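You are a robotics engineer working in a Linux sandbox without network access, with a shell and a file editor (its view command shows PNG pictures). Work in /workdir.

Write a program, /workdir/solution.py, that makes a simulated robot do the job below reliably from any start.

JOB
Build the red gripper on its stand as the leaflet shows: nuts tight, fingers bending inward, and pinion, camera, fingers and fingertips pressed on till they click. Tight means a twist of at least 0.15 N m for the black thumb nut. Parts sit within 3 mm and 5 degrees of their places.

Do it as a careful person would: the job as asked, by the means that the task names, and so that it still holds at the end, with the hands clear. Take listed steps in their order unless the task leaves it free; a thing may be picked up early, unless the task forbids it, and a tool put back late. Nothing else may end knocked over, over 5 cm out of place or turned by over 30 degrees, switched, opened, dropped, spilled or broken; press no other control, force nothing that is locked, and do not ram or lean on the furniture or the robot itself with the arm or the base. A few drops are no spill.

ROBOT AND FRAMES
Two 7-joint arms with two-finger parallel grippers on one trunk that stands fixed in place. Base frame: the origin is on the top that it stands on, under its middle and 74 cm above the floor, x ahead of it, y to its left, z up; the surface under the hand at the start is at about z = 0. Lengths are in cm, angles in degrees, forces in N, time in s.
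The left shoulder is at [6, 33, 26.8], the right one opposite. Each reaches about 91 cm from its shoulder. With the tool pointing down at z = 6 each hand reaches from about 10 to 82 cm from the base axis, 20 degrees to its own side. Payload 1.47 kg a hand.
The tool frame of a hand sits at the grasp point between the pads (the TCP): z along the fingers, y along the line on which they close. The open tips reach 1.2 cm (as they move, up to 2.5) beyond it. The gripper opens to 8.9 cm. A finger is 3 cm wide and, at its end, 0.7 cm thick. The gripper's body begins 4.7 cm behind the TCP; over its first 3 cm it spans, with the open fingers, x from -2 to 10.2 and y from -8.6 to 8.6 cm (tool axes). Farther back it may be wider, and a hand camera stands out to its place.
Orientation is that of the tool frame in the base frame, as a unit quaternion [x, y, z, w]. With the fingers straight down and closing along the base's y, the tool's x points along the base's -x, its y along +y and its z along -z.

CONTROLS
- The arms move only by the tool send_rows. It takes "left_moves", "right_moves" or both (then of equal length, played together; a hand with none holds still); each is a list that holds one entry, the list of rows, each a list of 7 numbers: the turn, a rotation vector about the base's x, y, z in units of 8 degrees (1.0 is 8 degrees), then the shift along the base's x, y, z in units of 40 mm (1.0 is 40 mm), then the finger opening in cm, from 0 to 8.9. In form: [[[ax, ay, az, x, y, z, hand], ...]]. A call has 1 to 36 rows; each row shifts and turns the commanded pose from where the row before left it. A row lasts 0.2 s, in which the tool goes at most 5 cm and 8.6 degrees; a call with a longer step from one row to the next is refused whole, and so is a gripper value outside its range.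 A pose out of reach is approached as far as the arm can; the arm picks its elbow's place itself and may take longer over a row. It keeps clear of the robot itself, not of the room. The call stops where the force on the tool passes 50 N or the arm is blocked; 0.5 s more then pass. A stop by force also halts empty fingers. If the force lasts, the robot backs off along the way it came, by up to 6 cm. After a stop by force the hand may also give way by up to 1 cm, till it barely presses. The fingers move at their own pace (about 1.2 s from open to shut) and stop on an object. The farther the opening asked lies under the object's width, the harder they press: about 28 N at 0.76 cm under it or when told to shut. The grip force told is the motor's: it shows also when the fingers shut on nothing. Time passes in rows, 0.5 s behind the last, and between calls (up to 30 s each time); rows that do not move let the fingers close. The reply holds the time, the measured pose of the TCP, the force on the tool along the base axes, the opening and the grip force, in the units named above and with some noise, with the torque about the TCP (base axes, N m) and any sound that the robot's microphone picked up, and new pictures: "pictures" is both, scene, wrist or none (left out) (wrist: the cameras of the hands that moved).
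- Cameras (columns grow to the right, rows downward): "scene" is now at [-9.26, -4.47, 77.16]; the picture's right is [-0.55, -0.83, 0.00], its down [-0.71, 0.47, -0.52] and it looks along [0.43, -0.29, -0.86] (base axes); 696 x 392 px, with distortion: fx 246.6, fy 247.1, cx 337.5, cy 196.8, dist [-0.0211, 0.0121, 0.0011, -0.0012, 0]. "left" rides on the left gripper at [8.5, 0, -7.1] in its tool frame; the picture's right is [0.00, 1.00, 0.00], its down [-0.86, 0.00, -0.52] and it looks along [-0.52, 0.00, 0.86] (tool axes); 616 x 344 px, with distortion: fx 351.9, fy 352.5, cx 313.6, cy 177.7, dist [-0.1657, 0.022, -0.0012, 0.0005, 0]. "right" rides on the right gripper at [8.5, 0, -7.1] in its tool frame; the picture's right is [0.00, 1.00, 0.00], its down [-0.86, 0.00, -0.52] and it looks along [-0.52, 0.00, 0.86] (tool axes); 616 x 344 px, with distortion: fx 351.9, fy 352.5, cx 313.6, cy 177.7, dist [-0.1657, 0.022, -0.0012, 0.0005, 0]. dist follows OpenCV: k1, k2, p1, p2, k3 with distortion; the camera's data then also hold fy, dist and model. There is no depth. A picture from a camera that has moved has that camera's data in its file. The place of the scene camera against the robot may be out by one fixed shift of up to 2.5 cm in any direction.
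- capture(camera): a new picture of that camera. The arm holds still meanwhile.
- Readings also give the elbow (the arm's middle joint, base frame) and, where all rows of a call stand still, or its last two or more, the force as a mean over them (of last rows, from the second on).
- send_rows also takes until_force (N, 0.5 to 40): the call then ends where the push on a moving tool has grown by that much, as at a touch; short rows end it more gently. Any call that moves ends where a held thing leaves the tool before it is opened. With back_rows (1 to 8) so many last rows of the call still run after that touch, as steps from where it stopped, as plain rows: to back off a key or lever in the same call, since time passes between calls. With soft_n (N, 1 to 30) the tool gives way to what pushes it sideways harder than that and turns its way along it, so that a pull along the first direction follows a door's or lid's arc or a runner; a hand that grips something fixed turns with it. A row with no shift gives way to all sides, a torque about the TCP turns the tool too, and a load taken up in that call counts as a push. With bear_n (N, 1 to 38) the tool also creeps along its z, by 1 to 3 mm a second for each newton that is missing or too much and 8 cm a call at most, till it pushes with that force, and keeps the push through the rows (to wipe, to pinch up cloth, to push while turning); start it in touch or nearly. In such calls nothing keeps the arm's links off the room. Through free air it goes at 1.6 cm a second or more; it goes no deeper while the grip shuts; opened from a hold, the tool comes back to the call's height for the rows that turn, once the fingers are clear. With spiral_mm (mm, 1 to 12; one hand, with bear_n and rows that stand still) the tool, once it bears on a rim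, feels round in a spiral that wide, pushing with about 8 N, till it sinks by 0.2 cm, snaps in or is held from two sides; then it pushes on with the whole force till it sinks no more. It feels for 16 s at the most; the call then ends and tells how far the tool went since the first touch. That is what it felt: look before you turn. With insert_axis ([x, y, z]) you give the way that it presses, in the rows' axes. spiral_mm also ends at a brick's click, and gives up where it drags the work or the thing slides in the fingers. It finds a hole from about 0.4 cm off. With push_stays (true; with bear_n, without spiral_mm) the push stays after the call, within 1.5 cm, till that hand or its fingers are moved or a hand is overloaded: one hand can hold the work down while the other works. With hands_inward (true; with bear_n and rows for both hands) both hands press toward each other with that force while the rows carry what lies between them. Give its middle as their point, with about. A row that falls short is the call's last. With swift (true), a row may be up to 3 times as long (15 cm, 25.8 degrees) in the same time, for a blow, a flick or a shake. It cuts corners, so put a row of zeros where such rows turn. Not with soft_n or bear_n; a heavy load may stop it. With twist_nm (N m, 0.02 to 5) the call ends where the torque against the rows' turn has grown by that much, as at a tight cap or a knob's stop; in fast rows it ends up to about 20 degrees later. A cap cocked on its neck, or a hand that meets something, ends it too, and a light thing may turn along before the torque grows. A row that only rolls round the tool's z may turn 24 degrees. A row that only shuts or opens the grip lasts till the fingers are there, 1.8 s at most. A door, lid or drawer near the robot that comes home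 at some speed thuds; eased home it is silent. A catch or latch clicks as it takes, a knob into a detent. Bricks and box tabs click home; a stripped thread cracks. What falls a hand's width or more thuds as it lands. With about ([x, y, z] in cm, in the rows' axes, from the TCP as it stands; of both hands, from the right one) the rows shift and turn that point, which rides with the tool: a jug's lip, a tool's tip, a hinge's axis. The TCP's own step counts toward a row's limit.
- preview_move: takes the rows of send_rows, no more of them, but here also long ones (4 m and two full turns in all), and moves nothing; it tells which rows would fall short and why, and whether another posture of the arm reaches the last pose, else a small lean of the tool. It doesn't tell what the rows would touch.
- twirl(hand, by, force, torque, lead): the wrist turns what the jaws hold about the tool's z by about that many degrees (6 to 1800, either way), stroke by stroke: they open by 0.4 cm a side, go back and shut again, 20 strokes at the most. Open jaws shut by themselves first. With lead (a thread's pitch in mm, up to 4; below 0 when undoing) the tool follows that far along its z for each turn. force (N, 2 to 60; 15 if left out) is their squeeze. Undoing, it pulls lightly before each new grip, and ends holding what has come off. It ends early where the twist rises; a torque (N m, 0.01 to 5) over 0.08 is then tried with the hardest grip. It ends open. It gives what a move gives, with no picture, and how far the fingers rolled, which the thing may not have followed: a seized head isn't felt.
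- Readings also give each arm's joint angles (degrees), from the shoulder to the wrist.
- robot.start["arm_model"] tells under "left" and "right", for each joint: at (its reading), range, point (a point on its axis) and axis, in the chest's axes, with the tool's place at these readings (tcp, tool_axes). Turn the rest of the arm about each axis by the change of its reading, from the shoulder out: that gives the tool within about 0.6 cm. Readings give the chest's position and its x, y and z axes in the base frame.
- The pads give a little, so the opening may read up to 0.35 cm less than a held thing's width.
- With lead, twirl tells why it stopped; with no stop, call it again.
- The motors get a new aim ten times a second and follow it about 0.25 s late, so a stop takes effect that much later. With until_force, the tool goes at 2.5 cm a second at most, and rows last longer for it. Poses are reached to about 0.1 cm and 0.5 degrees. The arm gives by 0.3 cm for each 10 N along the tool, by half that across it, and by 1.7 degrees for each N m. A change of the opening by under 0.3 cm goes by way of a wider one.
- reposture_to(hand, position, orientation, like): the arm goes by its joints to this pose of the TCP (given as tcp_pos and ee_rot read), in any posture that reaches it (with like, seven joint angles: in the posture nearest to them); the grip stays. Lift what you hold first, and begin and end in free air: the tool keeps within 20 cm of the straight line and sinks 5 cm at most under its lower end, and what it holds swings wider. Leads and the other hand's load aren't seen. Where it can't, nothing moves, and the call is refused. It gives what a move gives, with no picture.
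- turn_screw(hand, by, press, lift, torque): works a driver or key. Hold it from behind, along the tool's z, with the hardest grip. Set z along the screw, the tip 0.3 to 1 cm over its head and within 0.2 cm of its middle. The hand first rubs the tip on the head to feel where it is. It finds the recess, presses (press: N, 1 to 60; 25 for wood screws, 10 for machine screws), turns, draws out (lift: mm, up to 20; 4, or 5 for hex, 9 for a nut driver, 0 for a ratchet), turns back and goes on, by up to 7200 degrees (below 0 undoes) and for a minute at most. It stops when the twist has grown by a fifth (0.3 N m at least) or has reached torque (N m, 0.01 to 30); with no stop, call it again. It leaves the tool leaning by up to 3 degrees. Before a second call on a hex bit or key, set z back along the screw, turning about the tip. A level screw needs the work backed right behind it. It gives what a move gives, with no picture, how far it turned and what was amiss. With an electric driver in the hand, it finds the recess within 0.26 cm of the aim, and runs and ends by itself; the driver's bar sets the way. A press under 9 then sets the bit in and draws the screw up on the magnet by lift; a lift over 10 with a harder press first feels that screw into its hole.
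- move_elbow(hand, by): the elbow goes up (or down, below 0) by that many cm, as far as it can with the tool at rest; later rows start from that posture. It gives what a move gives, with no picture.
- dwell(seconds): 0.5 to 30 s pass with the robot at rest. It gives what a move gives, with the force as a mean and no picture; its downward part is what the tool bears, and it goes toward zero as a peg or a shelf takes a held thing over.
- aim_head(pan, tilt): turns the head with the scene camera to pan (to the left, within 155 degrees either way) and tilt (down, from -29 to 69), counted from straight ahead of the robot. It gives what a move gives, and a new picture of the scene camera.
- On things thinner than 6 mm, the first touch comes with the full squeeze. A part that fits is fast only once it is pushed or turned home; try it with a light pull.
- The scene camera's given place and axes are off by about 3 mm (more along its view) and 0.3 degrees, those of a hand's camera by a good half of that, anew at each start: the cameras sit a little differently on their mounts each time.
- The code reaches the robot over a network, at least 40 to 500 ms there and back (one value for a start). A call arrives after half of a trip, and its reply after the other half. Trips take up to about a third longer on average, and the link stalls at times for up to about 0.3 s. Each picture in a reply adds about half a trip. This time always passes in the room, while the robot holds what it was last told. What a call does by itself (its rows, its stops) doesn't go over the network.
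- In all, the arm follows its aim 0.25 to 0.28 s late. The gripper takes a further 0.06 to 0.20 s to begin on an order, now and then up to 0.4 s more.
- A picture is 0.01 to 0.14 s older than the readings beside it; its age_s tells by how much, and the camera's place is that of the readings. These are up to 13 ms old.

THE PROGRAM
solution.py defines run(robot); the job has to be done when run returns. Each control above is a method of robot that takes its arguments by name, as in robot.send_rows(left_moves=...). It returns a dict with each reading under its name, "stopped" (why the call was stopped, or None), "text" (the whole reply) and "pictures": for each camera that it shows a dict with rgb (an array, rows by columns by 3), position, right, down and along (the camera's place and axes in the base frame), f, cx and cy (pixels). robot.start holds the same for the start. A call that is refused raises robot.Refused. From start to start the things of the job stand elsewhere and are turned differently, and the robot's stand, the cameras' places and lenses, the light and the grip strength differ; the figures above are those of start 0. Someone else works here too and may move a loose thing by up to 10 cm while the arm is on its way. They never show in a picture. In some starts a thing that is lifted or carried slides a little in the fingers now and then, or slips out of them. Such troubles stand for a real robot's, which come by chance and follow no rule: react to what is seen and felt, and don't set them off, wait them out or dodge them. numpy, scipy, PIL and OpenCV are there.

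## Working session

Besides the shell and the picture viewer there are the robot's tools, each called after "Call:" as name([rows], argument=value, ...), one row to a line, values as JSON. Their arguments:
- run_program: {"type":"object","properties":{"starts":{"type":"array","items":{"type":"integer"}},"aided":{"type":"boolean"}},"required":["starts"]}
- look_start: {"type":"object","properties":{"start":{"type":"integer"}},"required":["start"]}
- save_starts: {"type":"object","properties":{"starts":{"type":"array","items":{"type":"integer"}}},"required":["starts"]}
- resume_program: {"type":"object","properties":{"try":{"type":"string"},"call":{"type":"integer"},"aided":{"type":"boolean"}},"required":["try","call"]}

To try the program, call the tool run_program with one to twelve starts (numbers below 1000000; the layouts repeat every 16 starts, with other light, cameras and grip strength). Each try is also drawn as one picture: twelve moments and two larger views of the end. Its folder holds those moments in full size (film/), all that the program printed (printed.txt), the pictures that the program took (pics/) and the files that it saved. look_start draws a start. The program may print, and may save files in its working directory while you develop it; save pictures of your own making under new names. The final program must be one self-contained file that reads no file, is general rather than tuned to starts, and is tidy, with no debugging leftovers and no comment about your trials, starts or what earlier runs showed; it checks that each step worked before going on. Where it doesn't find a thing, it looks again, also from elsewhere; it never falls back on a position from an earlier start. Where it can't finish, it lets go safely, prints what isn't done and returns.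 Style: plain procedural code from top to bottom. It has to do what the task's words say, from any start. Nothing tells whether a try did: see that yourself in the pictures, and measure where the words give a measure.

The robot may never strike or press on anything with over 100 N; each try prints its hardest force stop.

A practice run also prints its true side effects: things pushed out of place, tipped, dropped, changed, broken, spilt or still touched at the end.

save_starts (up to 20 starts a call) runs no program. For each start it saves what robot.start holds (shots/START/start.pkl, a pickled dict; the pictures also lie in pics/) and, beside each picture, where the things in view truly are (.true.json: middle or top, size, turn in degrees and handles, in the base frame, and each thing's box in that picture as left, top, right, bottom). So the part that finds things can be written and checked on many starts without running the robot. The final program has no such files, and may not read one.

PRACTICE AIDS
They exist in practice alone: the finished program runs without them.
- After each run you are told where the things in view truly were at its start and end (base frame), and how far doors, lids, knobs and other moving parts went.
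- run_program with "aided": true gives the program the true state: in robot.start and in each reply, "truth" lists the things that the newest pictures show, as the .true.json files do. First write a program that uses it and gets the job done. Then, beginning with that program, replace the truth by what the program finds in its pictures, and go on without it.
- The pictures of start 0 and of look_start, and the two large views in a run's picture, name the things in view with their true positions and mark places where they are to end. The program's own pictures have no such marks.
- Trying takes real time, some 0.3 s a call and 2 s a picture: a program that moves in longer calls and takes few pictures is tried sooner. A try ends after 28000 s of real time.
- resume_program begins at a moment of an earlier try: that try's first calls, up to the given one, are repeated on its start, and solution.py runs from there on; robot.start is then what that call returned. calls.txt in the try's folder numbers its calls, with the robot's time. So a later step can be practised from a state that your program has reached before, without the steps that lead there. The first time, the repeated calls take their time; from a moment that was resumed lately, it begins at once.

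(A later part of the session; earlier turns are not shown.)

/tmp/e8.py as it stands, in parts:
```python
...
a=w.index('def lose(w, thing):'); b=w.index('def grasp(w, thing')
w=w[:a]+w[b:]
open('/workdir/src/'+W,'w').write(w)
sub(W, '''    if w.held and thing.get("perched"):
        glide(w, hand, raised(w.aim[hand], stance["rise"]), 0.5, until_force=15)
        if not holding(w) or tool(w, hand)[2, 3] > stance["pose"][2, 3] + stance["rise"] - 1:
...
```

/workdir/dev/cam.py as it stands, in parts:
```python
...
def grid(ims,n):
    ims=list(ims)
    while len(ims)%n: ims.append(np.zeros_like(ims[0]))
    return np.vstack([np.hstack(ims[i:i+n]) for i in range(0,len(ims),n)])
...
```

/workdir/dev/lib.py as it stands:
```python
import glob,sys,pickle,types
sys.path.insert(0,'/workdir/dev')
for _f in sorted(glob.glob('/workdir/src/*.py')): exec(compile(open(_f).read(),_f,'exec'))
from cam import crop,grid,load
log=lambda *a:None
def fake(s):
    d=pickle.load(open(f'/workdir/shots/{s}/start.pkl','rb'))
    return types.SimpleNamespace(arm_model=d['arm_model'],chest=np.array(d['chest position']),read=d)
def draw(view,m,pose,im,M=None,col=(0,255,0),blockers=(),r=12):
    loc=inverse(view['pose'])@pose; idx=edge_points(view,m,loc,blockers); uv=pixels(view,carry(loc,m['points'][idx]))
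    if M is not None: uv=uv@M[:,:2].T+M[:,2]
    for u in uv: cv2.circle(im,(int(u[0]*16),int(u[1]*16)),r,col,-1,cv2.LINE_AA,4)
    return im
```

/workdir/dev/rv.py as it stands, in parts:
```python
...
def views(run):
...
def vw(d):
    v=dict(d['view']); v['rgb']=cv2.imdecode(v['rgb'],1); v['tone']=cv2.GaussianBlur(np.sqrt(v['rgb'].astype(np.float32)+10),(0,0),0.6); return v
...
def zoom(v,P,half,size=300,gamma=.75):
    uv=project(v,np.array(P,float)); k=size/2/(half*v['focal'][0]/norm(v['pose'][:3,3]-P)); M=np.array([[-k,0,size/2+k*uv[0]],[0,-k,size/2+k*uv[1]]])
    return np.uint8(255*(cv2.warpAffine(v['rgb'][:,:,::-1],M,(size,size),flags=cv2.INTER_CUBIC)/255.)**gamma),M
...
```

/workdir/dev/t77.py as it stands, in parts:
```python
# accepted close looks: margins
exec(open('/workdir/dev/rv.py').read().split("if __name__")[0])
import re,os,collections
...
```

Call:
run_program(starts=[220,221,222,223,224,225,226,227,228,229,230,231])

```text
start 220: the program ran to its end; ended at 1900 s after 663 calls; force stops 0; side effects: none; picture: runs/036_start220/film.png
truly, at the start (base frame, cm): servo motor middle [39.1, 33.9, 2.5], turned 140.0 degrees; motor driver middle [27.8, 27.9, 1.6], turned -172.0 degrees; spacer sleeve middle [38.5, 21.5, 1.1], turned 63.0 degrees; spacer sleeve middle [38.1, 7.0, 1.1], turned 8.0 degrees; spacer sleeve middle [34.0, 50.2, 1.1], turned 128.0 degrees; guide deck middle [14.1, 15.8, 0.8], turned 90.0 degrees; slotted cover middle [31.8, -7.9, 0.7], turned -130.0 degrees; toothed slider middle [30.7, 37.8, 1.6], turned 136.0 degrees; toothed slider middle [12.6, -18.7, 1.6], turned 101.0 degrees; black thumb nut middle [36.0, 16.6, 1.0], turned -160.0 degrees; black thumb nut middle [19.5, 3.5, 1.0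], turned -46.0 degrees; black thumb nut middle [43.1, 4.7, 1.0], turned -24.0 degrees; black thumb nut middle [23.4, -28.2, 1.0], turned -16.0 degrees; gripper finger middle [35.7, -33.5, 2.9], turned 143.0 degrees; rubber fingertip middle [42.4, -10.8, 1.0], turned 123.0 degrees; gripper finger middle [42.0, -20.4, 2.9], turned 126.0 degrees
truly, at the end (base frame, cm): spacer sleeve middle [26.2, 18.1, 4.9], turned 145.0 degrees; spacer sleeve middle [32.4, 18.2, 4.9], turned 85.0 degrees; spacer sleeve middle [26.2, 5.8, 4.9], turned -120.0 degrees; spacer sleeve middle [32.4, 5.7, 4.9], turned -84.0 degrees; guide deck middle [29.4, 12.0, 6.8], turned 90.0 degrees; slotted cover middle [29.4, 12.0, 8.3], turned -90.0 degrees; toothed slider middle [29.9, 10.7, 8.1], turned 90.0 degrees; black thumb nut middle [26.2, 18.2, 9.4], turned -66.0 degrees; black thumb nut middle [32.4, 18.2, 9.4], turned -18.0 degrees; black thumb nut middle [26.2, 5.8, 9.4], turned -161.0 degrees; black thumb nut middle [32.4, 5.8, 9.4], turned -108.0 degrees; gripper finger middle [29.3, 15.3, 11.4], turned -89.0 degrees; rubber fingertip middle [29.3, 14.5, 13.9], turned 91.0 degrees; gripper finger middle [29.3, 8.8, 11.4], turned 91.0 degrees; rubber fingertip middle [29.3, 9.6, 13.9], turned -89.0 degrees; palm camera middle [29.4, 12.0, 9.2], turned 157.0 degrees
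The gripper is built.

start 221: the program ran to its end; ended at 1985 s after 665 calls; force stops 0; side effects: none; picture: runs/036_start221/film.png
truly, at the start (base frame, cm): servo motor middle [22.5, -13.3, 2.5], turned -83.0 degrees; motor driver middle [38.7, -23.6, 1.6], turned 71.0 degrees; spacer sleeve middle [35.9, 9.3, 1.1], turned 152.0 degrees; spacer sleeve middle [19.5, -6.4, 1.1], turned 171.0 degrees; spacer sleeve middle [28.4, -16.9, 1.1], turned 90.0 degrees; spacer sleeve middle [13.8, -12.9, 1.1], turned -3.0 degrees; guide deck middle [35.0, -8.0, 0.8], turned -89.0 degrees; slotted cover middle [40.2, -48.8, 0.7], turned -85.0 degrees; toothed slider middle [10.6, -5.8, 1.6], turned 63.0 degrees; toothed slider middle [27.1, -57.7, 1.6], turned 166.0 degrees; black thumb nut middle [13.1, -22.9, 1.0], turned -115.0 degrees; black thumb nut middle [41.8, -35.0, 1.0], turned 60.0 degrees; black thumb nut middle [28.4, -48.3, 1.0], turned -103.0 degrees; brass pinion middle [17.7, -23.7, 0.5], turned -69.0 degrees; gripper finger middle [34.9, -61.8, 2.9], turned -26.0 degrees; rubber fingertip middle [51.8, -51.5, 1.0], turned 45.0 degrees
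truly, at the end (base frame, cm): servo motor middle [29.2, -27.1, 4.9], turned -90.0 degrees; motor driver middle [29.2, -31.6, 4.0], turned 90.0 degrees; spacer sleeve middle [32.3, -21.8, 4.9], turned 30.0 degrees; spacer sleeve middle [26.2, -34.2, 4.9], turned -132.0 degrees; spacer sleeve middle [26.2, -21.8, 4.9], turned 102.0 degrees; spacer sleeve middle [32.4, -34.2, 4.9], turned -65.0 degrees; guide deck middle [29.2, -28.0, 6.8], turned 90.0 degrees; slotted cover middle [29.4, -28.0, 8.3], turned -90.0 degrees; toothed slider middle [29.9, -29.3, 8.1], turned 90.0 degrees; toothed slider middle [28.7, -26.7, 8.1], turned -90.0 degrees; black thumb nut middle [32.4, -34.2, 9.4], turned 33.0 degrees; black thumb nut middle [26.2, -21.8, 9.4], turned -56.0 degrees; black thumb nut middle [32.4, -21.8, 9.4], turned 118.0 degrees; black thumb nut middle [26.2, -34.2, 9.4], turned -110.0 degrees; brass pinion middle [29.3, -28.1, 7.0], turned 76.0 degrees; gripper finger middle [29.3, -31.2, 11.4], turned 90.0 degrees
Not done: these parts may not be tight, clicked in or fully down: pinion

start 222: the program ran to its end; ended at 2508 s after 791 calls; force stops 0; side effects: none; picture: runs/036_start222/film.png
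truly, at the start (base frame, cm): servo motor middle [5.7, 14.5, 2.5], turned -93.0 degrees; motor driver middle [10.7, 7.9, 1.6], turned -105.0 degrees; spacer sleeve middle [10.3, 2.2, 1.1], turned 152.0 degrees; spacer sleeve middle [28.0, 40.4, 1.1], turned 164.0 degrees; spacer sleeve middle [36.9, 14.5, 1.1], turned 89.0 degrees; spacer sleeve middle [-3.2, 21.4, 1.1], turned 87.0 degrees; guide deck middle [21.1, 25.1, 0.8], turned -105.0 degrees; slotted cover middle [28.6, -15.8, 0.7], turned -159.0 degrees; toothed slider middle [4.9, -15.1, 1.6], turned 98.0 degrees; black thumb nut middle [-1.4, 10.7, 1.0], turned 168.0 degrees; black thumb nut middle [17.2, -34.9, 1.0], turned 148.0 degrees; black thumb nut middle [35.8, 7.1, 1.0], turned 17.0 degrees; black thumb nut middle [22.7, -6.8, 1.0], turned -176.0 degrees; brass pinion middle [21.9, 36.3, 0.5], turned -160.0 degrees; gripper finger middle [22.9, -29.0, 2.9], turned 76.0 degrees; rubber fingertip middle [10.7, -21.2, 1.0], turned 166.0 degrees
truly, at the end (base frame, cm): spacer sleeve middle [22.4, 13.1, 4.9], turned 139.0 degrees; spacer sleeve middle [22.4, 0.7, 4.9], turned 170.0 degrees; guide deck middle [19.3, 6.9, 6.8], turned 90.0 degrees; slotted cover middle [19.3, 7.0, 8.3], turned -90.0 degrees; black thumb nut middle [22.4, 13.2, 9.4], turned 145.0 degrees; black thumb nut middle [16.2, 13.2, 9.4], turned 97.0 degrees; black thumb nut middle [16.2, 0.8, 9.4], turned 22.0 degrees; black thumb nut middle [22.4, 0.8, 9.4], turned 176.0 degrees; gripper finger middle [19.3, 3.8, 11.4], turned 90.0 degrees; rubber fingertip middle [19.3, 4.6, 13.9], turned 90.0 degrees; gripper finger middle [19.3, 10.1, 11.4], turned -90.0 degrees; rubber fingertip middle [19.3, 9.3, 13.9], turned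 90.0 degrees; palm camera middle [19.3, 7.0, 9.2], turned -14.0 degrees; small bearing middle [13.8, 94.0, 0.4], turned -90.0 degrees; orange cam middle [13.9, 100.2, 0.5], turned -84.0 degrees
The gripper is built.

start 223: the program ran to its end; ended at 2066 s after 643 calls; force stops 0; side effects: none; picture: runs/036_start223/film.png
truly, at the start (base frame, cm): servo motor middle [29.6, 3.1, 2.5], turned 175.0 degrees; motor driver middle [35.3, 24.0, 1.6], turned -107.0 degrees; spacer sleeve middle [43.6, 25.4, 1.1], turned 99.0 degrees; spacer sleeve middle [47.1, 18.8, 1.1], turned 82.0 degrees; spacer sleeve middle [61.0, 43.0, 1.1], turned 159.0 degrees; spacer sleeve middle [13.3, 22.2, 1.1], turned 23.0 degrees; guide deck middle [35.6, 45.0, 0.8], turned 106.0 degrees; slotted cover middle [18.6, -25.2, 0.7], turned 18.0 degrees; toothed slider middle [47.9, 28.1, 1.6], turned -54.0 degrees; toothed slider middle [18.4, 17.1, 1.6], turned 68.0 degrees; black thumb nut middle [27.5, 32.0, 1.0], turned -27.0 degrees; black thumb nut middle [-6.9, -6.0, 1.0], turned 174.0 degrees; black thumb nut middle [31.3, 9.1, 1.0], turned 65.0 degrees; black thumb nut middle [8.4, -10.2, 1.0], turned -132.0 degrees; brass pinion middle [46.9, 37.9, 0.5], turned 129.0 degrees; gripper finger middle [46.3, 12.1, 2.9], turned -31.0 degrees
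truly, at the end (base frame, cm): spacer sleeve middle [35.8, 18.2, 4.9], turned 29.0 degrees; spacer sleeve middle [27.1, 9.4, 4.9], turned -105.0 degrees; guide deck middle [29.2, 16.0, 6.8], turned 45.0 degrees; slotted cover middle [29.2, 16.0, 8.3], turned 45.0 degrees; toothed slider middle [29.7, 17.3, 8.1], turned -136.0 degrees; black thumb nut middle [35.8, 18.2, 9.4], turned 30.0 degrees; black thumb nut middle [22.6, 13.9, 9.4], turned -18.0 degrees; black thumb nut middle [31.4, 22.6, 9.4], turned 93.0 degrees; black thumb nut middle [27.0, 9.5, 9.4], turned -149.0 degrees; gripper finger middle [31.6, 18.2, 11.4], turned -136.0 degrees; rubber fingertip middle [31.0, 17.7, 13.9], turned -136.0 degrees; gripper finger middle [27.0, 13.8, 11.4], turned 46.0 degrees; rubber fingertip middle [27.6, 14.3, 13.9], turned -134.0 degrees; palm camera middle [29.2, 16.0, 9.2], turned 30.0 degrees
The gripper is built.

start 224: the program ran to its end; ended at 1764 s after 588 calls; force stops 0; side effects: none; picture: runs/036_start224/film.png
truly, at the start (base frame, cm): servo motor middle [19.5, -9.5, 2.5], turned -153.0 degrees; motor driver middle [21.5, -25.8, 1.6], turned 85.0 degrees; spacer sleeve middle [9.6, -46.5, 1.1], turned 87.0 degrees; spacer sleeve middle [37.4, -14.5, 1.1], turned -113.0 degrees; spacer sleeve middle [17.0, -25.0, 1.1], turned 29.0 degrees; spacer sleeve middle [22.5, -42.8, 1.1], turned 40.0 degrees; guide deck middle [36.5, -24.6, 0.8], turned -79.0 degrees; slotted cover middle [29.6, -90.4, 0.7], turned -5.0 degrees; toothed slider middle [21.9, -31.7, 1.6], turned 37.0 degrees; toothed slider middle [43.5, -71.9, 1.6], turned 148.0 degrees; black thumb nut middle [36.0, -55.4, 1.0], turned -125.0 degrees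; black thumb nut middle [19.8, -72.2, 1.0], turned 57.0 degrees; black thumb nut middle [39.0, -40.5, 1.0], turned 45.0 degrees; black thumb nut middle [10.4, -42.2, 1.0], turned -1.0 degrees; brass pinion middle [31.1, -7.0, 0.5], turned 81.0 degrees; gripper finger middle [20.4, -57.9, 2.9], turned -70.0 degrees
truly, at the end (base frame, cm): servo motor middle [29.2, -47.0, 4.9], turned -90.0 degrees; motor driver middle [29.3, -51.6, 4.0], turned 90.0 degrees; spacer sleeve middle [26.2, -41.8, 4.9], turned 111.0 degrees; spacer sleeve middle [26.2, -54.2, 4.9], turned -133.0 degrees; spacer sleeve middle [32.4, -54.2, 4.9], turned 56.0 degrees; guide deck middle [29.3, -48.0, 6.8], turned -90.0 degrees; slotted cover middle [29.2, -48.1, 8.3], turned -90.0 degrees; black thumb nut middle [32.4, -41.8, 9.4], turned -80.0 degrees; black thumb nut middle [26.2, -54.2, 9.4], turned 106.0 degrees; black thumb nut middle [32.4, -54.2, 9.4], turned -163.0 degrees; black thumb nut middle [26.2, -41.8, 9.4], turned -136.0 degrees; brass pinion middle [29.2, -48.0, 7.1], turned 162.0 degrees; gripper finger middle [29.3, -44.9, 11.4], turned -89.0 degrees; rubber fingertip middle [29.3, -50.3, 13.9], turned 92.0 degrees; gripper finger middle [29.3, -51.1, 11.4], turned 92.0 degrees; rubber fingertip middle [29.3, -45.7, 13.9], turned -90.0 degrees
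The gripper is built.

start 225: the program ran to its end; ended at 1675 s after 572 calls; force stops 0; side effects: none; picture: runs/036_start225/film.png
truly, at the start (base frame, cm): servo motor middle [19.5, -12.6, 2.5], turned 179.0 degrees; spacer sleeve middle [7.4, 20.4, 1.1], turned 151.0 degrees; spacer sleeve middle [12.1, 18.1, 1.1], turned -71.0 degrees; spacer sleeve middle [30.7, 26.1, 1.1], turned -50.0 degrees; guide deck middle [38.4, 31.5, 0.8], turned -80.0 degrees; slotted cover middle [32.1, -3.8, 0.7], turned 179.0 degrees; toothed slider middle [24.4, 29.9, 1.6], turned 94.0 degrees; toothed slider middle [28.6, -22.1, 1.6], turned 70.0 degrees; black thumb nut middle [12.5, 23.5, 1.0], turned -150.0 degrees; black thumb nut middle [28.0, -16.0, 1.0], turned 85.0 degrees; black thumb nut middle [19.1, 6.0, 1.0], turned -164.0 degrees; black thumb nut middle [23.5, -27.6, 1.0], turned -173.0 degrees; brass pinion middle [39.1, 16.6, 0.5], turned 148.0 degrees; gripper finger middle [11.9, 6.8, 2.9], turned -147.0 degrees; rubber fingertip middle [16.7, 13.5, 1.0], turned -179.0 degrees; gripper finger middle [38.7, -17.1, 2.9], turned -127.0 degrees
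truly, at the end (base frame, cm): spacer sleeve middle [32.4, 18.2, 4.9], turned 33.0 degrees; spacer sleeve middle [32.3, 5.8, 4.9], turned -159.0 degrees; guide deck middle [29.3, 11.9, 6.8], turned -90.0 degrees; slotted cover middle [29.3, 12.0, 8.3], turned -90.0 degrees; black thumb nut middle [32.4, 18.2, 9.4], turned 65.0 degrees; black thumb nut middle [32.4, 5.8, 9.4], turned 67.0 degrees; black thumb nut middle [26.2, 18.2, 9.4], turned -112.0 degrees; black thumb nut middle [26.2, 5.8, 9.4], turned 73.0 degrees; gripper finger middle [29.4, 15.1, 11.4], turned -90.0 degrees; rubber fingertip middle [29.4, 14.3, 13.9], turned -90.0 degrees; gripper finger middle [29.3, 8.8, 11.4], turned 91.0 degrees; rubber fingertip middle [29.3, 9.6, 13.9], turned -88.0 degrees; palm camera middle [29.3, 12.0, 9.2], turned 88.0 degrees
The gripper is built.

start 226: the program ran to its end; ended at 1798 s after 613 calls; force stops 0; side effects: none; picture: runs/036_start226/film.png
truly, at the start (base frame, cm): servo motor middle [41.0, 7.0, 2.5], turned -159.0 degrees; motor driver middle [53.9, 37.5, 1.6], turned -63.0 degrees; spacer sleeve middle [24.4, 21.8, 1.1], turned -92.0 degrees; spacer sleeve middle [19.4, 11.1, 1.1], turned -27.0 degrees; spacer sleeve middle [15.2, 24.3, 1.1], turned 101.0 degrees; spacer sleeve middle [29.6, 25.2, 1.1], turned 125.0 degrees; guide deck middle [40.5, 21.8, 0.8], turned -79.0 degrees; slotted cover middle [36.1, -6.4, 0.7], turned -70.0 degrees; toothed slider middle [20.9, 34.0, 1.6], turned -60.0 degrees; toothed slider middle [15.4, 1.9, 1.6], turned -150.0 degrees; black thumb nut middle [14.4, 8.7, 1.0], turned 172.0 degrees; black thumb nut middle [31.2, -22.2, 1.0], turned 93.0 degrees; black thumb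 nut middle [24.3, -17.3, 1.0], turned -20.0 degrees; black thumb nut middle [22.9, -4.8, 1.0], turned 102.0 degrees; brass pinion middle [32.3, 44.5, 0.5], turned -173.0 degrees; gripper finger middle [10.0, -12.7, 2.9], turned -160.0 degrees
truly, at the end (base frame, cm): spacer sleeve middle [26.1, 5.8, 4.9], turned -44.0 degrees; guide deck middle [29.3, 11.9, 6.8], turned -90.0 degrees; slotted cover middle [29.3, 12.0, 8.3], turned -90.0 degrees; black thumb nut middle [32.4, 18.2, 9.4], turned -84.0 degrees; black thumb nut middle [26.2, 5.8, 9.4], turned -40.0 degrees; black thumb nut middle [26.2, 18.2, 9.4], turned 173.0 degrees; black thumb nut middle [32.4, 5.8, 9.4], turned 78.0 degrees; gripper finger middle [29.3, 8.8, 11.4], turned 89.0 degrees; rubber fingertip middle [29.4, 14.4, 13.9], turned -91.0 degrees; gripper finger middle [29.4, 15.2, 11.4], turned -91.0 degrees; rubber fingertip middle [29.3, 9.6, 13.9], turned -91.0 degrees; palm camera middle [29.3, 12.0, 9.2], turned -132.0 degrees
The gripper is built.

start 227: the program ran to its end; ended at 2263 s after 783 calls; force stops 0; side effects: none; picture: runs/036_start227/film.png
truly, at the start (base frame, cm): servo motor middle [17.1, -24.9, 2.5], turned -86.0 degrees; motor driver middle [11.3, -12.4, 1.6], turned -15.0 degrees; spacer sleeve middle [38.1, -20.7, 1.1], turned 86.0 degrees; spacer sleeve middle [38.4, -24.2, 1.1], turned -17.0 degrees; spacer sleeve middle [45.2, -8.9, 1.1], turned -109.0 degrees; spacer sleeve middle [13.9, -19.8, 1.1], turned -123.0 degrees; guide deck middle [37.0, -10.3, 0.8], turned -86.0 degrees; slotted cover middle [32.7, -45.2, 0.7], turned -9.0 degrees; toothed slider middle [21.4, 12.5, 1.6], turned -46.0 degrees; toothed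 slider middle [49.2, -65.9, 1.6], turned 131.0 degrees; black thumb nut middle [23.2, -34.0, 1.0], turned 65.0 degrees; black thumb nut middle [22.3, -52.0, 1.0], turned 154.0 degrees; black thumb nut middle [24.9, -17.7, 1.0], turned -86.0 degrees; black thumb nut middle [28.8, -62.5, 1.0], turned 139.0 degrees; brass pinion middle [18.4, -17.6, 0.5], turned -164.0 degrees; gripper finger middle [7.1, -21.3, 2.9], turned -93.0 degrees
truly, at the end (base frame, cm): spacer sleeve middle [32.4, -34.2, 4.9], turned -80.0 degrees; spacer sleeve middle [26.1, -21.8, 4.9], turned -119.0 degrees; guide deck middle [29.4, -27.9, 6.8], turned -90.0 degrees; slotted cover middle [29.3, -28.0, 8.3], turned 90.0 degrees; toothed slider middle [28.7, -26.7, 8.1], turned -90.0 degrees; black thumb nut middle [32.4, -34.2, 9.4], turned 117.0 degrees; black thumb nut middle [26.2, -21.8, 9.4], turned 22.0 degrees; black thumb nut middle [32.4, -21.8, 9.4], turned -146.0 degrees; black thumb nut middle [26.2, -34.2, 9.4], turned -173.0 degrees; gripper finger middle [29.4, -24.7, 11.4], turned -90.0 degrees; rubber fingertip middle [29.4, -30.3, 13.9], turned -91.0 degrees; gripper finger middle [29.4, -31.1, 11.4], turned 90.0 degrees; rubber fingertip middle [29.4, -25.5, 13.9], turned -90.0 degrees; palm camera middle [29.3, -28.0, 9.2], turned 100.0 degrees
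The gripper is built.

start 228: the program ran to its end; ended at 1782 s after 575 calls; force stops 0; side effects: none; picture: runs/036_start228/film.png
truly, at the start (base frame, cm): servo motor middle [20.9, -0.3, 2.5], turned -135.0 degrees; motor driver middle [39.4, 46.0, 1.6], turned -92.0 degrees; spacer sleeve middle [23.4, 54.9, 1.1], turned 82.0 degrees; spacer sleeve middle [38.8, 17.6, 1.1], turned -47.0 degrees; spacer sleeve middle [29.2, 29.9, 1.1], turned -62.0 degrees; spacer sleeve middle [26.0, 37.0, 1.1], turned -22.0 degrees; guide deck middle [2.4, 48.2, 0.8], turned -116.0 degrees; slotted cover middle [36.2, -1.0, 0.7], turned -79.0 degrees; toothed slider middle [22.3, 44.7, 1.6], turned 148.0 degrees; toothed slider middle [43.5, -14.4, 1.6], turned -29.0 degrees; black thumb nut middle [34.3, 26.9, 1.0], turned 77.0 degrees; black thumb nut middle [11.7, -10.1, 1.0], turned 14.0 degrees; black thumb nut middle [32.2, -17.5, 1.0], turned -39.0 degrees; black thumb nut middle [18.3, -13.7, 1.0], turned 125.0 degrees; brass pinion middle [38.3, 28.6, 0.5], turned 179.0 degrees; gripper finger middle [17.1, 10.5, 2.9], turned 109.0 degrees
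truly, at the end (base frame, cm): spacer sleeve middle [21.2, 10.8, 4.9], turned 11.0 degrees; spacer sleeve middle [27.4, 10.8, 4.9], turned 173.0 degrees; spacer sleeve middle [27.5, 23.2, 4.9], turned -43.0 degrees; spacer sleeve middle [21.2, 23.2, 4.9], turned -54.0 degrees; guide deck middle [24.4, 17.0, 6.8], turned -90.0 degrees; slotted cover middle [24.3, 16.9, 8.3], turned -90.0 degrees; toothed slider middle [25.0, 15.7, 8.1], turned 90.0 degrees; black thumb nut middle [27.4, 23.2, 9.4], turned 87.0 degrees; black thumb nut middle [21.2, 10.8, 9.4], turned -98.0 degrees; black thumb nut middle [27.4, 10.8, 9.4], turned -135.0 degrees; black thumb nut middle [21.2, 23.2, 9.4], turned -60.0 degrees; gripper finger middle [24.3, 13.8, 11.4], turned 90.0 degrees; rubber fingertip middle [24.4, 19.5, 13.9], turned 88.0 degrees; gripper finger middle [24.4, 20.3, 11.4], turned -91.0 degrees; rubber fingertip middle [24.3, 14.6, 13.9], turned -89.0 degrees; palm camera middle [24.3, 16.9, 9.2], turned -130.0 degrees
The gripper is built.

start 229: the program ran to its end; ended at 2026 s after 686 calls; force stops 0; side effects: none; picture: runs/036_start229/film.png
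truly, at the start (base frame, cm): servo motor middle [47.1, 57.0, 2.5], turned 152.0 degrees; motor driver middle [50.5, 48.9, 1.6], turned 43.0 degrees; spacer sleeve middle [35.1, 27.8, 1.1], turned 84.0 degrees; spacer sleeve middle [34.6, 44.8, 1.1], turned -6.0 degrees; spacer sleeve middle [21.9, 26.1, 1.1], turned -110.0 degrees; spacer sleeve middle [26.4, 22.5, 1.1], turned -105.0 degrees; guide deck middle [47.2, 26.8, 0.8], turned -148.0 degrees; slotted cover middle [15.4, 6.4, 0.7], turned -146.0 degrees; toothed slider middle [55.6, 39.7, 1.6], turned 82.0 degrees; toothed slider middle [4.1, 15.0, 1.6], turned 52.0 degrees; black thumb nut middle [5.5, -16.0, 1.0], turned -26.0 degrees; black thumb nut middle [34.3, 0.5, 1.0], turned 82.0 degrees; black thumb nut middle [21.6, 17.5, 1.0], turned -177.0 degrees; black thumb nut middle [6.3, -8.1, 1.0], turned -110.0 degrees; brass pinion middle [39.7, 16.2, 0.5], turned 37.0 degrees; gripper finger middle [28.4, 28.6, 2.9], turned -175.0 degrees
truly, at the end (base frame, cm): motor driver middle [26.7, 13.4, 4.0], turned -135.0 degrees; spacer sleeve middle [35.8, 18.2, 4.9], turned 75.0 degrees; spacer sleeve middle [31.4, 22.7, 4.9], turned -74.0 degrees; spacer sleeve middle [27.0, 9.4, 4.9], turned 168.0 degrees; guide deck middle [29.2, 16.1, 6.8], turned -135.0 degrees; slotted cover middle [29.2, 16.1, 8.3], turned -136.0 degrees; toothed slider middle [29.7, 17.4, 8.1], turned -135.0 degrees; black thumb nut middle [22.6, 13.9, 9.4], turned -73.0 degrees; black thumb nut middle [31.4, 22.6, 9.4], turned -155.0 degrees; black thumb nut middle [35.8, 18.2, 9.4], turned -159.0 degrees; black thumb nut middle [27.0, 9.5, 9.4], turned -125.0 degrees; gripper finger middle [31.5, 18.3, 11.4], turned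 -135.0 degrees; rubber fingertip middle [31.0, 17.7, 13.9], turned -137.0 degrees; gripper finger middle [26.9, 13.8, 11.4], turned 44.0 degrees; rubber fingertip middle [27.5, 14.3, 13.9], turned -136.0 degrees; palm camera middle [29.2, 16.1, 9.2], turned -105.0 degrees
The gripper is built.

start 230: the program ran to its end; ended at 1923 s after 578 calls; force stops 0; side effects: none; picture: runs/036_start230/film.png
truly, at the start (base frame, cm): servo motor middle [15.6, -25.3, 2.5], turned 1.0 degrees; motor driver middle [21.3, -14.6, 1.6], turned 106.0 degrees; spacer sleeve middle [42.8, -18.2, 1.1], turned -10.0 degrees; spacer sleeve middle [21.2, -5.6, 1.1], turned 180.0 degrees; spacer sleeve middle [35.1, 10.8, 1.1], turned -138.0 degrees; spacer sleeve middle [7.0, -3.3, 1.1], turned 57.0 degrees; guide deck middle [33.0, -8.8, 0.8], turned -102.0 degrees; slotted cover middle [31.7, -44.8, 0.7], turned -121.0 degrees; toothed slider middle [20.9, 9.1, 1.6], turned -180.0 degrees; toothed slider middle [24.8, -66.1, 1.6], turned 116.0 degrees; black thumb nut middle [34.2, -67.0, 1.0], turned -26.0 degrees; black thumb nut middle [35.5, -58.2, 1.0], turned 127.0 degrees; black thumb nut middle [22.9, -57.4, 1.0], turned 38.0 degrees; black thumb nut middle [20.6, -38.5, 1.0], turned 142.0 degrees; brass pinion middle [18.0, -20.3, 0.5], turned -169.0 degrees; gripper finger middle [37.4, -26.0, 2.9], turned 136.0 degrees
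truly, at the end (base frame, cm): spacer sleeve middle [26.2, -34.3, 4.9], turned -134.0 degrees; spacer sleeve middle [26.2, -21.8, 4.9], turned -57.0 degrees; guide deck middle [29.3, -28.1, 6.8], turned -90.0 degrees; slotted cover middle [29.3, -28.0, 8.3], turned -90.0 degrees; black thumb nut middle [26.2, -34.2, 9.4], turned -147.0 degrees; black thumb nut middle [32.4, -34.2, 9.4], turned 86.0 degrees; black thumb nut middle [26.2, -21.8, 9.4], turned -117.0 degrees; black thumb nut middle [32.4, -21.8, 9.4], turned -112.0 degrees; gripper finger middle [29.3, -24.9, 11.4], turned -89.0 degrees; rubber fingertip middle [29.3, -25.7, 13.9], turned -89.0 degrees; gripper finger middle [29.3, -31.2, 11.4], turned 90.0 degrees; rubber fingertip middle [29.3, -30.4, 13.9], turned 90.0 degrees; palm camera middle [29.3, -28.0, 9.2], turned -37.0 degrees; folded orange t-shirt middle [-18.5, 95.0, 3.1], turned 1.0 degrees; folded orange t-shirt middle [-18.9, 95.3, 1.0], turned -1.0 degrees; blue cam middle [23.9, 71.7, 0.5], turned -98.0 degrees
The gripper is built.

start 231: the program ran to its end; ended at 1670 s after 564 calls; force stops 0; side effects: none; picture: runs/036_start231/film.png
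truly, at the start (base frame, cm): servo motor middle [17.8, 19.5, 2.5], turned 63.0 degrees; motor driver middle [31.2, 46.5, 1.6], turned -32.0 degrees; spacer sleeve middle [65.3, 22.7, 1.1], turned 146.0 degrees; spacer sleeve middle [20.7, 25.4, 1.1], turned -84.0 degrees; spacer sleeve middle [26.0, 29.5, 1.1], turned -98.0 degrees; spacer sleeve middle [42.1, 23.6, 1.1], turned 162.0 degrees; guide deck middle [51.9, 21.3, 0.8], turned -129.0 degrees; slotted cover middle [9.0, -16.6, 0.7], turned 50.0 degrees; toothed slider middle [39.7, 33.9, 1.6], turned -65.0 degrees; toothed slider middle [26.4, -18.6, 1.6], turned -42.0 degrees; black thumb nut middle [33.5, 1.4, 1.0], turned -169.0 degrees; black thumb nut middle [13.4, 10.5, 1.0], turned -27.0 degrees; black thumb nut middle [19.6, -12.3, 1.0], turned -39.0 degrees; black thumb nut middle [36.7, 10.4, 1.0], turned -127.0 degrees; brass pinion middle [43.6, 37.9, 0.5], turned -98.0 degrees; gripper finger middle [17.3, 7.1, 2.9], turned -117.0 degrees
truly, at the end (base frame, cm): motor driver middle [26.7, 13.4, 4.0], turned 45.0 degrees; spacer sleeve middle [35.8, 18.3, 4.9], turned -79.0 degrees; spacer sleeve middle [27.0, 9.4, 4.9], turned 65.0 degrees; guide deck middle [29.3, 16.0, 6.8], turned -135.0 degrees; slotted cover middle [29.2, 16.1, 8.3], turned 45.0 degrees; black thumb nut middle [22.6, 13.9, 9.4], turned 58.0 degrees; black thumb nut middle [27.0, 9.5, 9.4], turned 28.0 degrees; black thumb nut middle [31.4, 22.6, 9.4], turned 156.0 degrees; black thumb nut middle [35.8, 18.2, 9.4], turned -118.0 degrees; gripper finger middle [27.0, 13.7, 11.4], turned 45.0 degrees; rubber fingertip middle [27.6, 14.3, 13.9], turned 46.0 degrees; gripper finger middle [31.5, 18.3, 11.4], turned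 -136.0 degrees; rubber fingertip middle [30.9, 17.7, 13.9], turned -136.0 degrees; palm camera middle [29.2, 16.1, 9.2], turned -16.0 degrees
The gripper is built.
```

```bash
cd /workdir; grep -n "fetch pinion" runs/036_start221/log.txt; awk '/fetch pinion/{f=1} f{print} /fetch slider/{if(f) exit}' runs/036_start221/log.txt | cut -c1-220 | head -90
```

```text
126:422 #206 fetch pinion right [ 17.676 -23.89 ] 0.000 1.392 (0 0 0 0 0) [ 78  -7 -35 164 170 -22 146] True 20.857 1.160
128:437 #214 fetch pinion right [ 17.676 -23.89 ] 0.000 1.392 (0 0 -30 -0.450 0) [ 51 -13   0 169 -13  53 -10] False 21.756 0.971
138:488 #239 fetch pinion left [ 22.097 -22.738] 0.000 1.300 (0 0 0 0.450 0) [  74   36    0  102    0   42 -111] True 29.148 0.425
422 #206 fetch pinion right [ 17.676 -23.89 ] 0.000 1.392 (0 0 0 0 0) [ 78  -7 -35 164 170 -22 146] True 20.857 1.160
437 #214   no way right [ 10 -47   2 164   1  64 101] [ 87 -27 -35 163 157 -43 166] 0
437 #214 fetch pinion right [ 17.676 -23.89 ] 0.000 1.392 (0 0 -30 -0.450 0) [ 51 -13   0 169 -13  53 -10] False 21.756 0.971
446 #217   seen (([ 17.71  -23.861] 1.280 0.546))
452 #219   down False [-0.118 -0.088 -0.022]
454 #220   grip 1.880 28.200 (-0.500 1.000 -0.200)
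454 #221   load pinion [-0.008 -0.008  0.     0.     0.     0.   ] 0.559
456 #222 LOST pinion [ 18.826 -21.036   9.315]
457 #223 STOP reposture_to stopped (right hand): the held thing left the tool; the commanded pose is now the measured one
465 #229   astray? pinion [ 22.073 -22.722   0.335] [0.023 0.056 0.998] 1.240 0.475 2 14
488 #239   likeliest pinion ((5 0.700 0.700) (0 0.720 0.720))
488 #239   inspected pinion [ 22.097 -22.738   0.439] [0. 0. 1.] 0.723 4
488 #239 fetch pinion left [ 22.097 -22.738] 0.000 1.300 (0 0 0 0.450 0) [  74   36    0  102    0   42 -111] True 29.148 0.425
513 #249 calibrate left 3 [ 0.031  0.187 -0.23  -0.065 -0.041 -0.029 -0.082 -0.063  0.003] 0.630 [ 29.255 -28.038   0.006]
517 #252   stand [ 29.133 -27.947   0.007] [-0.009 -0.058  0.007  0.    -0.002  0.104] 0.601
517 #252   perched [ 0.081 -0.025] 0.532
517 #252   seen (([ 22.046 -22.685] 1.300 None))
527 #254   down False [ 0.075 -0.025  0.101]
528 #255   grip 1.910 27.800 (-0.600 0.000 0.400)
528 #256   load pinion [-0.037  0.05  -0.     0.     0.    -0.   ] 0.397
535 #257 bring [ 29.576 -27.856  15.118] [69 44  0 76  0 60 69] 7.216 0.215
541 #260   stand [ 29.194 -27.941   0.004] [-0.006  0.06   0.004  0.002 -0.001 -0.094] 0.619
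541 #260   built servo [ 0.049 -0.083  0.    -0.   ] 0.689
541 #260   load pinion [ 0.052 -0.    -0.     0.     0.     0.   ] 0.459
543 #262   stand [ 29.183 -27.936   0.016] [-0.005 -0.011  0.016  0.001 -0.    -0.028] 0.606
543 #262   load pinion [ 0.041 -0.     0.     0.     0.     0.   ] 0.455
547 #263   sink 4 [-0.036 -0.035  0.019] (0.200 0.200 1.200) (-0.010 -0.010 -0.020) True 
550 #264   sink 12 [-0.01  -0.08  -0.001] (-0.300 -0.500 0.300) (-0.010 0.020 -0.050) True 
554 #267   stand [ 29.181 -27.91    0.007] [-0.026 -0.002  0.007  0.002 -0.     0.039] 0.597
554 #267   built pinion [-0.004 -0.048  0.    -0.   ] 0.540
561 #270   down False [ 0.078 -0.105  0.08 ]
561 #270   pressed 
563 #272   stand [ 29.165 -27.955   0.003] [ 0.045 -0.016  0.003 -0.001 -0.    -0.094] 0.617
563 #272   built pinion [-0.007 -0.058  0.     0.   ] 0.529
563 #272   fastened False True
563 #272 === STEP 8 slider cpu 112.570
563 #272 fetch slider right [ 29.011 -58.826] 0.000 1.227 (0 0 0 0 0) [-48   0   0 155   0  25 -33] True 5.953 3.022
```

```bash
cd /workdir && for d in runs/036_*; do echo "== $d: LOST $(grep -c LOST $d/log.txt) SLID $(grep -c SLID $d/log.txt) setdown $(grep -c 'set down' $d/log.txt) peer $(grep -c ' peer' $d/log.txt) spiral $(grep -c ' spiral' $d/log.txt) pressed $(grep -c ' pressed' $d/log.txt) twirls $(grep ' twirl' $d/log.txt | grep -vc STOP) push $(grep -c ' push ' $d/log.txt) notfast $(grep -c 'fastened False' $d/log.txt) heard: $(grep -o 'heard: [a-z ]*' $d/texts.txt | sort | uniq -c | tr -s ' \n' ' ')"; grep LOST $d/log.txt; done
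```

```text
== runs/036_start220: LOST 0 SLID 1 setdown 5 peer 0 spiral 5 pressed 0 twirls 13 push 0 notfast 0 heard:  1 heard: snap 5 heard: snap 
== runs/036_start221: LOST 1 SLID 3 setdown 5 peer 0 spiral 5 pressed 1 twirls 13 push 0 notfast 1 heard:  5 heard: snap 
456 #222 LOST pinion [ 18.826 -21.036   9.315]
== runs/036_start222: LOST 2 SLID 2 setdown 7 peer 1 spiral 3 pressed 0 twirls 12 push 0 notfast 0 heard:  6 heard: snap 
224 #96 LOST sleeve [22.488 13.21  15.167]
1075 #442 LOST slider [51.404 35.792 10.597]
== runs/036_start223: LOST 1 SLID 1 setdown 8 peer 0 spiral 4 pressed 0 twirls 12 push 0 notfast 0 heard:  6 heard: snap 1 heard: thud 
312 #129 LOST sleeve [26.912  9.288 15.239]
== runs/036_start224: LOST 0 SLID 0 setdown 3 peer 0 spiral 10 pressed 0 twirls 12 push 0 notfast 0 heard:  6 heard: snap 
== runs/036_start225: LOST 0 SLID 0 setdown 3 peer 0 spiral 3 pressed 0 twirls 12 push 0 notfast 0 heard:  6 heard: snap 
== runs/036_start226: LOST 1 SLID 0 setdown 2 peer 1 spiral 8 pressed 0 twirls 12 push 0 notfast 0 heard:  1 heard: snap 5 heard: snap 1 heard: thud 
486 #261 LOST slider [29.433 15.282 16.53 ]
== runs/036_start227: LOST 2 SLID 0 setdown 5 peer 20 spiral 10 pressed 0 twirls 12 push 0 notfast 0 heard:  6 heard: snap 
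264 #134 LOST sleeve [45.296 -8.991  9.946]
582 #273 LOST pinion [ 19.615 -16.435   9.637]
== runs/036_start228: LOST 0 SLID 0 setdown 1 peer 0 spiral 5 pressed 0 twirls 12 push 0 notfast 0 heard:  6 heard: snap 
== runs/036_start229: LOST 2 SLID 2 setdown 4 peer 2 spiral 8 pressed 1 twirls 11 push 0 notfast 0 heard:  1 heard: snap 5 heard: snap 1 heard: thud 
662 #314 LOST nut [34.771 18.233 16.274]
1794 #558 LOST finger [30.987  9.719 15.437]
== runs/036_start230: LOST 0 SLID 0 setdown 2 peer 0 spiral 5 pressed 0 twirls 13 push 1 notfast 0 heard:  6 heard: snap 
== runs/036_start231: LOST 0 SLID 0 setdown 1 peer 0 spiral 7 pressed 0 twirls 12 push 0 notfast 0 heard:  6 heard: snap 
```

```bash
cd /workdir && grep -E "^(222|223|263|264|265|269|270|271) " runs/036_start221/texts.txt | sed -E 's/(right|left)_(ee_rot|elbow|joint angles)[a-z_ ]*: [^|]*\| //g; s/chest [a-z]+: [^|]*\| //g; s/head[^|]*//; s/(left|right) joints[^|]*\| //' | cut -c1-620; grep -n "REVERSIBLE *=\|END_MARKS *=\|CLICKING *=\|ROUND *=" -A3 src/20_models.py src/60_grasp.py | head -40; for d in runs/036_* runs/031_*; do awk '/STEP 7/{f=1} /STEP 8/{f=0} f && /sink|spiral/' $d/log.txt | cut -c1-130 | sed "s|^|${d:14} |"; done
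```

```text
222 send_rows {} time: 456.0 | left_tcp_pos: [-1.75, 78.24, 35.92] | left_wrist_force: [0.1, -0.5, -0.6] | left_torque: [0.01, -0.02, 0.02] | left_gripper_width: 8.88 | left_grasp_force: 0.0 | right_tcp_pos: [18.86, -20.98, 9.38] | right_wrist_force: [-0.5, 0.2, 0.5] | right_torque: [0.01, 0.0, -0.02] | right_gripper_width: 0.86 | right_grasp_force: 1.4 | 
223 reposture_to {'hand': 'right'} time: 457.0 | left_tcp_pos: [-1.75, 78.24, 35.92] | left_wrist_force: [-0.5, -0.2, -0.3] | left_torque: [-0.04, -0.04, 0.0] | left_gripper_width: 8.88 | left_grasp_force: 0.0 | right_tcp_pos: [18.88, -21.03, 9.38] | right_wrist_force: [0.4, -0.3, -0.7] | right_torque: [-0.01, -0.01, -0.01] | right_gripper_width: 0.5 | right_grasp_force: 0.1 | | stopped (right hand): the held thing left the tool; the commanded pose is now the measured one
263 send_rows {'until_force': 4} time: 547.4 | left_tcp_pos: [29.63, -27.98, 9.48] | left_wrist_force: [0.2, 0.2, 1.2] | left_torque: [-0.01, -0.01, -0.02] | left_gripper_width: 1.91 | left_grasp_force: 27.6 | right_tcp_pos: [-1.83, -78.27, 36.12] | right_wrist_force: [0.2, 0.7, 0.4] | right_torque: [0.0, 0.0, 0.0] | right_gripper_width: 8.89 | right_grasp_force: 0.0 | | stopped in row 19 (left hand): the force on the tool changed by as much as was asked; the commanded pose now lies on the row's line, as far along as the tool got
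264 send_rows {'until_force': 12} time: 550.4 | left_tcp_pos: [29.62, -28.06, 9.46] | left_wrist_force: [-0.3, -0.5, 0.3] | left_torque: [-0.01, 0.02, -0.05] | left_gripper_width: 1.91 | left_grasp_force: 27.7 | right_tcp_pos: [-1.84, -78.27, 36.12] | right_wrist_force: [-0.7, -0.2, 0.3] | right_torque: [-0.01, -0.05, -0.01] | right_gripper_width: 8.89 | right_grasp_force: 0.0 | | stopped in row 10 (left hand): the force on the tool changed by as much as was asked; the commanded pose now lies on the row's line, as far along as the tool got
265 send_rows {} time: 552.0 | left_tcp_pos: [29.64, -28.0, 9.44] | left_wrist_force: [-0.6, 0.6, 0.2] | left_mean force: [0.02, 0.01, -0.13] | left_torque: [0.03, 0.03, 0.0] | left_gripper_width: 2.58 | left_grasp_force: 0.1 | right_tcp_pos: [-1.84, -78.27, 36.12] | right_wrist_force: [0.1, 0.2, 0.4] | right_mean force: [0.08, 0.15, -0.17] | right_torque: [-0.02, -0.01, -0.01] | right_gripper_width: 8.89 | right_grasp_force: 0.0 | 
269 reposture_to {'hand': 'left'} time: 556.7 | left_tcp_pos: [28.6, -28.35, 14.2] | left_wrist_force: [0.3, 0.9, -0.2] | left_torque: [0.02, 0.04, -0.02] | left_gripper_width: 0.0 | left_grasp_force: 21.0 | right_tcp_pos: [-1.83, -78.27, 36.12] | right_wrist_force: [-0.1, -0.5, 0.2] | right_torque: [0.03, 0.0, 0.01] | right_gripper_width: 8.89 | right_grasp_force: 0.1 | 
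270 send_rows {'until_force': 20} time: 561.1 | left_tcp_pos: [28.65, -28.44, 10.21] | left_wrist_force: [-2.7, 5.4, 11.9] | left_torque: [0.17, -0.02, 0.03] | left_gripper_width: 0.0 | left_grasp_force: 21.9 | right_tcp_pos: [-1.84, -78.27, 36.13] | right_wrist_force: [0.6, 0.6, 0.6] | right_torque: [0.0, 0.01, -0.04] | right_gripper_width: 8.89 | right_grasp_force: 0.1 | 
271 send_rows {} time: 562.8 | left_tcp_pos: [28.72, -28.26, 14.15] | left_wrist_force: [0.7, 0.4, 0.5] | left_torque: [0.03, -0.03, 0.0] | left_gripper_width: 0.0 | left_grasp_force: 21.0 | right_tcp_pos: [-1.84, -78.27, 36.12] | right_wrist_force: [0.4, 0.5, 0.3] | right_torque: [0.01, 0.03, 0.02] | right_gripper_width: 8.89 | right_grasp_force: 0.0 | 
src/20_models.py:59:ROUND = ("sleeve", "pinion", "nut", "camera", "brass nut")
src/20_models.py-60-TWO_WAY = ("driver", "deck", "cover", "fingertip")
src/20_models.py-61-PLATES = ("deck", "cover")
src/20_models.py:62:REVERSIBLE = ("sleeve", "pinion")
src/20_models.py:63:CLICKING = ("pinion", "camera", "finger", "fingertip")
src/20_models.py-64-SLIDING = ("slider", "finger", "fingertip")
src/20_models.py-65-TINTS = {"driver": ("green", "grey"), "servo": ("purple", "dark"), "sleeve": ("grey",), "deck": ("grey",),
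src/20_models.py-66-         "pinion": ("yellow",), "slider": ("yellow",), "cover": ("red",), "nut": ("dark",), "camera": ("grey",),
--
src/20_models.py:74:END_MARKS = {"fingertip": [((0, 0, -1), ring(1, 0)[::3] * [0.6, 0.88, 1], ring(1, 0) * [0.2, 0.45, 1], (2, 0, 0))],
src/20_models.py-75-             "camera": [((0, 0, 1), ring(0.47, 1.53), ring(0.85, 1.53), (2, 0, 0))],
src/20_models.py-76-             "cover": [((0, 0, 1), ring(1.5, 0.79), np.linspace([0, 0, 0.55], [0, 0, 0.75], 3), (4, 0, 0))],
src/20_models.py-77-             "driver": [((side, 0, 0), *[np.linspace([0.58 * side, -1.5, z], [0.58 * side, 1.5, z], 9) for z in (1.85, 2.65)], (0, 0, 4))
220 504 #257   sink 4 [0.041 0.054 0.05 ] (-0.400 1.000 -0.400) (-0.030 -0.030 -0.010) True heard: snap
221 547 #263   sink 4 [-0.036 -0.035  0.019] (0.200 0.200 1.200) (-0.010 -0.010 -0.020) True 
221 550 #264   sink 12 [-0.01  -0.08  -0.001] (-0.300 -0.500 0.300) (-0.010 0.020 -0.050) True 
222 1000 #409   sink 4 [-0.022  0.008  0.03 ] (-0.400 -0.300 0.900) (-0.030 0.000 -0.020) True heard: snap
223 578 #252   sink 4 [-0.052  0.018  0.034] (0.300 2.200 -0.600) (0.020 -0.020 0.020) True heard: snap
224 532 #241   sink 4 [0.086 0.049 0.043] (-1.000 0.600 0.700) (0.010 0.010 0.000) True heard: snap
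225 496 #241   sink 4 [ 0.021 -0.03   0.039] (-1.000 0.300 -0.600) (0.010 0.000 -0.020) True heard: snap
226 451 #239   sink 4 [ 0.122 -0.012  0.073] (0.700 0.800 0.300) (-0.010 0.000 -0.020) True heard: snap
227 1069 #436   sink 4 [0.054 0.059 0.752] (-0.800 1.600 -0.600) (0.030 0.010 -0.030) True 
227 1071 #437   spiral [-0.056 -0.021  0.012] heard: snap (right joints allow a turn about the tool's z of: [200.0, -230.0] the right 
228 547 #248   sink 4 [0.031 0.06  0.051] (-1.000 0.400 1.100) (0.040 0.030 -0.010) True heard: snap
229 474 #220   sink 4 [ 0.093 -0.043  0.085] (-0.100 0.700 -0.300) (0.030 -0.020 0.000) True heard: snap
230 554 #252   sink 4 [-0.047 -0.076  0.789] (-0.700 -0.200 0.500) (0.030 -0.030 0.000) True 
230 556 #253   spiral [0.083 0.014 0.049] heard: snap (right joints allow a turn about the tool's z of: [210.0, -240.0] the right tool
231 513 #237   sink 4 [-0.005  0.052  0.065] (-0.200 -0.300 0.200) (0.010 -0.010 0.000) True heard: snap
208 465 #239   sink 4 [-0.056  0.033  0.122] (0.200 0.300 -0.500) (-0.010 -0.030 0.010) True heard: snap
209 470 #237   sink 4 [-0.001 -0.034  0.073] (0.200 -0.200 0.200) (-0.010 -0.020 0.000) True heard: snap
210 496 #234   sink 4 [ 0.006 -0.007  0.023] (0.500 -0.200 -0.100) (-0.010 0.020 -0.010) True heard: snap
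211 553 #233   sink 4 [-0.04  -0.012  0.015] (-1.300 0.700 0.700) (0.060 0.050 -0.040) True heard: snap
213 445 #219   sink 4 [ 0.002 -0.045  0.091] (0.300 -0.200 0.800) (-0.020 -0.010 -0.030) True heard: snap
214 648 #301   sink 4 [-0.01  -0.008  0.084] (-0.500 -0.700 0.600) (0.050 0.060 -0.020) True heard: snap
215 556 #240   sink 4 [0.044 0.036 0.074] (0.000 0.500 0.200) (0.000 0.050 -0.010) True heard: snap
216 422 #219   sink 4 [-0.031  0.019  0.055] (0.400 0.300 -0.700) (0.020 -0.040 -0.010) True heard: snap
217 488 #249   sink 4 [ 0.005 -0.012  0.047] (0.200 -0.100 0.200) (0.000 0.000 -0.010) True heard: snap
219 1606 #709   sink 4 [ 0.073 -0.024  0.015] (-0.200 0.600 -0.100) (0.040 0.000 0.030) True heard: snap
```

```bash
cd /workdir && cat dev/rv.py; python3 dev/rv.py 036_start221:217,252,267,272
```

```text
exec(open('/workdir/dev/lib.py').read())
import zlib,time
np.set_printoptions(precision=3,suppress=True,linewidth=200)
def views(run):
    out={}
    for name in glob.glob(f'/workdir/runs/{run}/views*.pkl'):
        f=open(name,'rb')
        while True:
            try: d=pickle.load(f)
            except Exception: break
            out[d['n']]=d
    return out
def vw(d):
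    v=dict(d['view']); v['rgb']=cv2.imdecode(v['rgb'],1); v['tone']=cv2.GaussianBlur(np.sqrt(v['rgb'].astype(np.float32)+10),(0,0),0.6); return v
def state(run,step):
    w,steps=state0(run,step); w.favoured=None; return w,steps
def state0(run,step):
    w,steps,n,_=pickle.loads(zlib.decompress(open(glob.glob(f'/workdir/runs/{run}/cp{step}_*.pkl')[0],'rb').read())); return w,steps
def zoom(v,P,half,size=300,gamma=.75):
    uv=project(v,np.array(P,float)); k=size/2/(half*v['focal'][0]/norm(v['pose'][:3,3]-P)); M=np.array([[-k,0,size/2+k*uv[0]],[0,-k,size/2+k*uv[1]]])
    return np.uint8(255*(cv2.warpAffine(v['rgb'][:,:,::-1],M,(size,size),flags=cv2.INTER_CUBIC)/255.)**gamma),M
def show(run,ns,cols=2,over=True):
    V=views(run); ims=[]
    for n in ns:
        d=V[n]; v=vw(d); im=v['rgb'][:,:,::-1].copy()
        if over:
            for k,p,b in d['things']:
                if not b: draw(v,SHAPES[k],p,im,r=6)
        im=im[::-1,::-1].copy(); cv2.putText(im,f'{run} #{n}',(3,14),0,.5,(0,0,255),1); ims.append(im)
    return ims
if __name__=='__main__' and sys.argv[0].endswith('rv.py'):
    ims=[]
    for a in sys.argv[1:]:
        r,ns=a.split(':'); ims+=show(r,map(int,ns.split(',')))
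    cv2.imwrite('/workdir/v/a.png',grid(ims,2))
```

```bash
cd /workdir && cat > dev/t78.py <<'EOF'
exec(open('/workdir/dev/rv.py').read().split("if __name__")[0])
ims=[]
for run,ns,P in [('036_start221',[217],(17.7,-23.8,.5)),('036_start221',[252],(22.05,-22.7,.5)),('036_start221',[267,272],(29.2,-27.95,7.2))]:
    V=views(run)
    if ns==[252]: ns=[k for k in sorted(V) if 229<k<=239]+ns
    for n in ns:
        im=zoom(vw(V[n]),P,2.2,300)[0]; cv2.putText(im,f'{run[4:]} #{n}',(3,14),0,.5,(0,0,255),1); ims.append(im)
for run,n0,P in [('036_start227',437,(29.3,-28,7.2)),('036_start230',253,(29.3,-28,7.2)),('036_start224',241,(29.3,-48,7.2)),('036_start225',241,(29.3,12,7.2))]:
    V=views(run); n=min(k for k in V if k>n0)
    im=zoom(vw(V[n]),P,2.2,300)[0]; cv2.putText(im,f'{run[4:]} #{n}',(3,14),0,.5,(0,0,255),1); ims.append(im)
cv2.imwrite('/workdir/v/a.png',grid(ims,4))
EOF
python3 dev/t78.py
```

```text
(no output)
```

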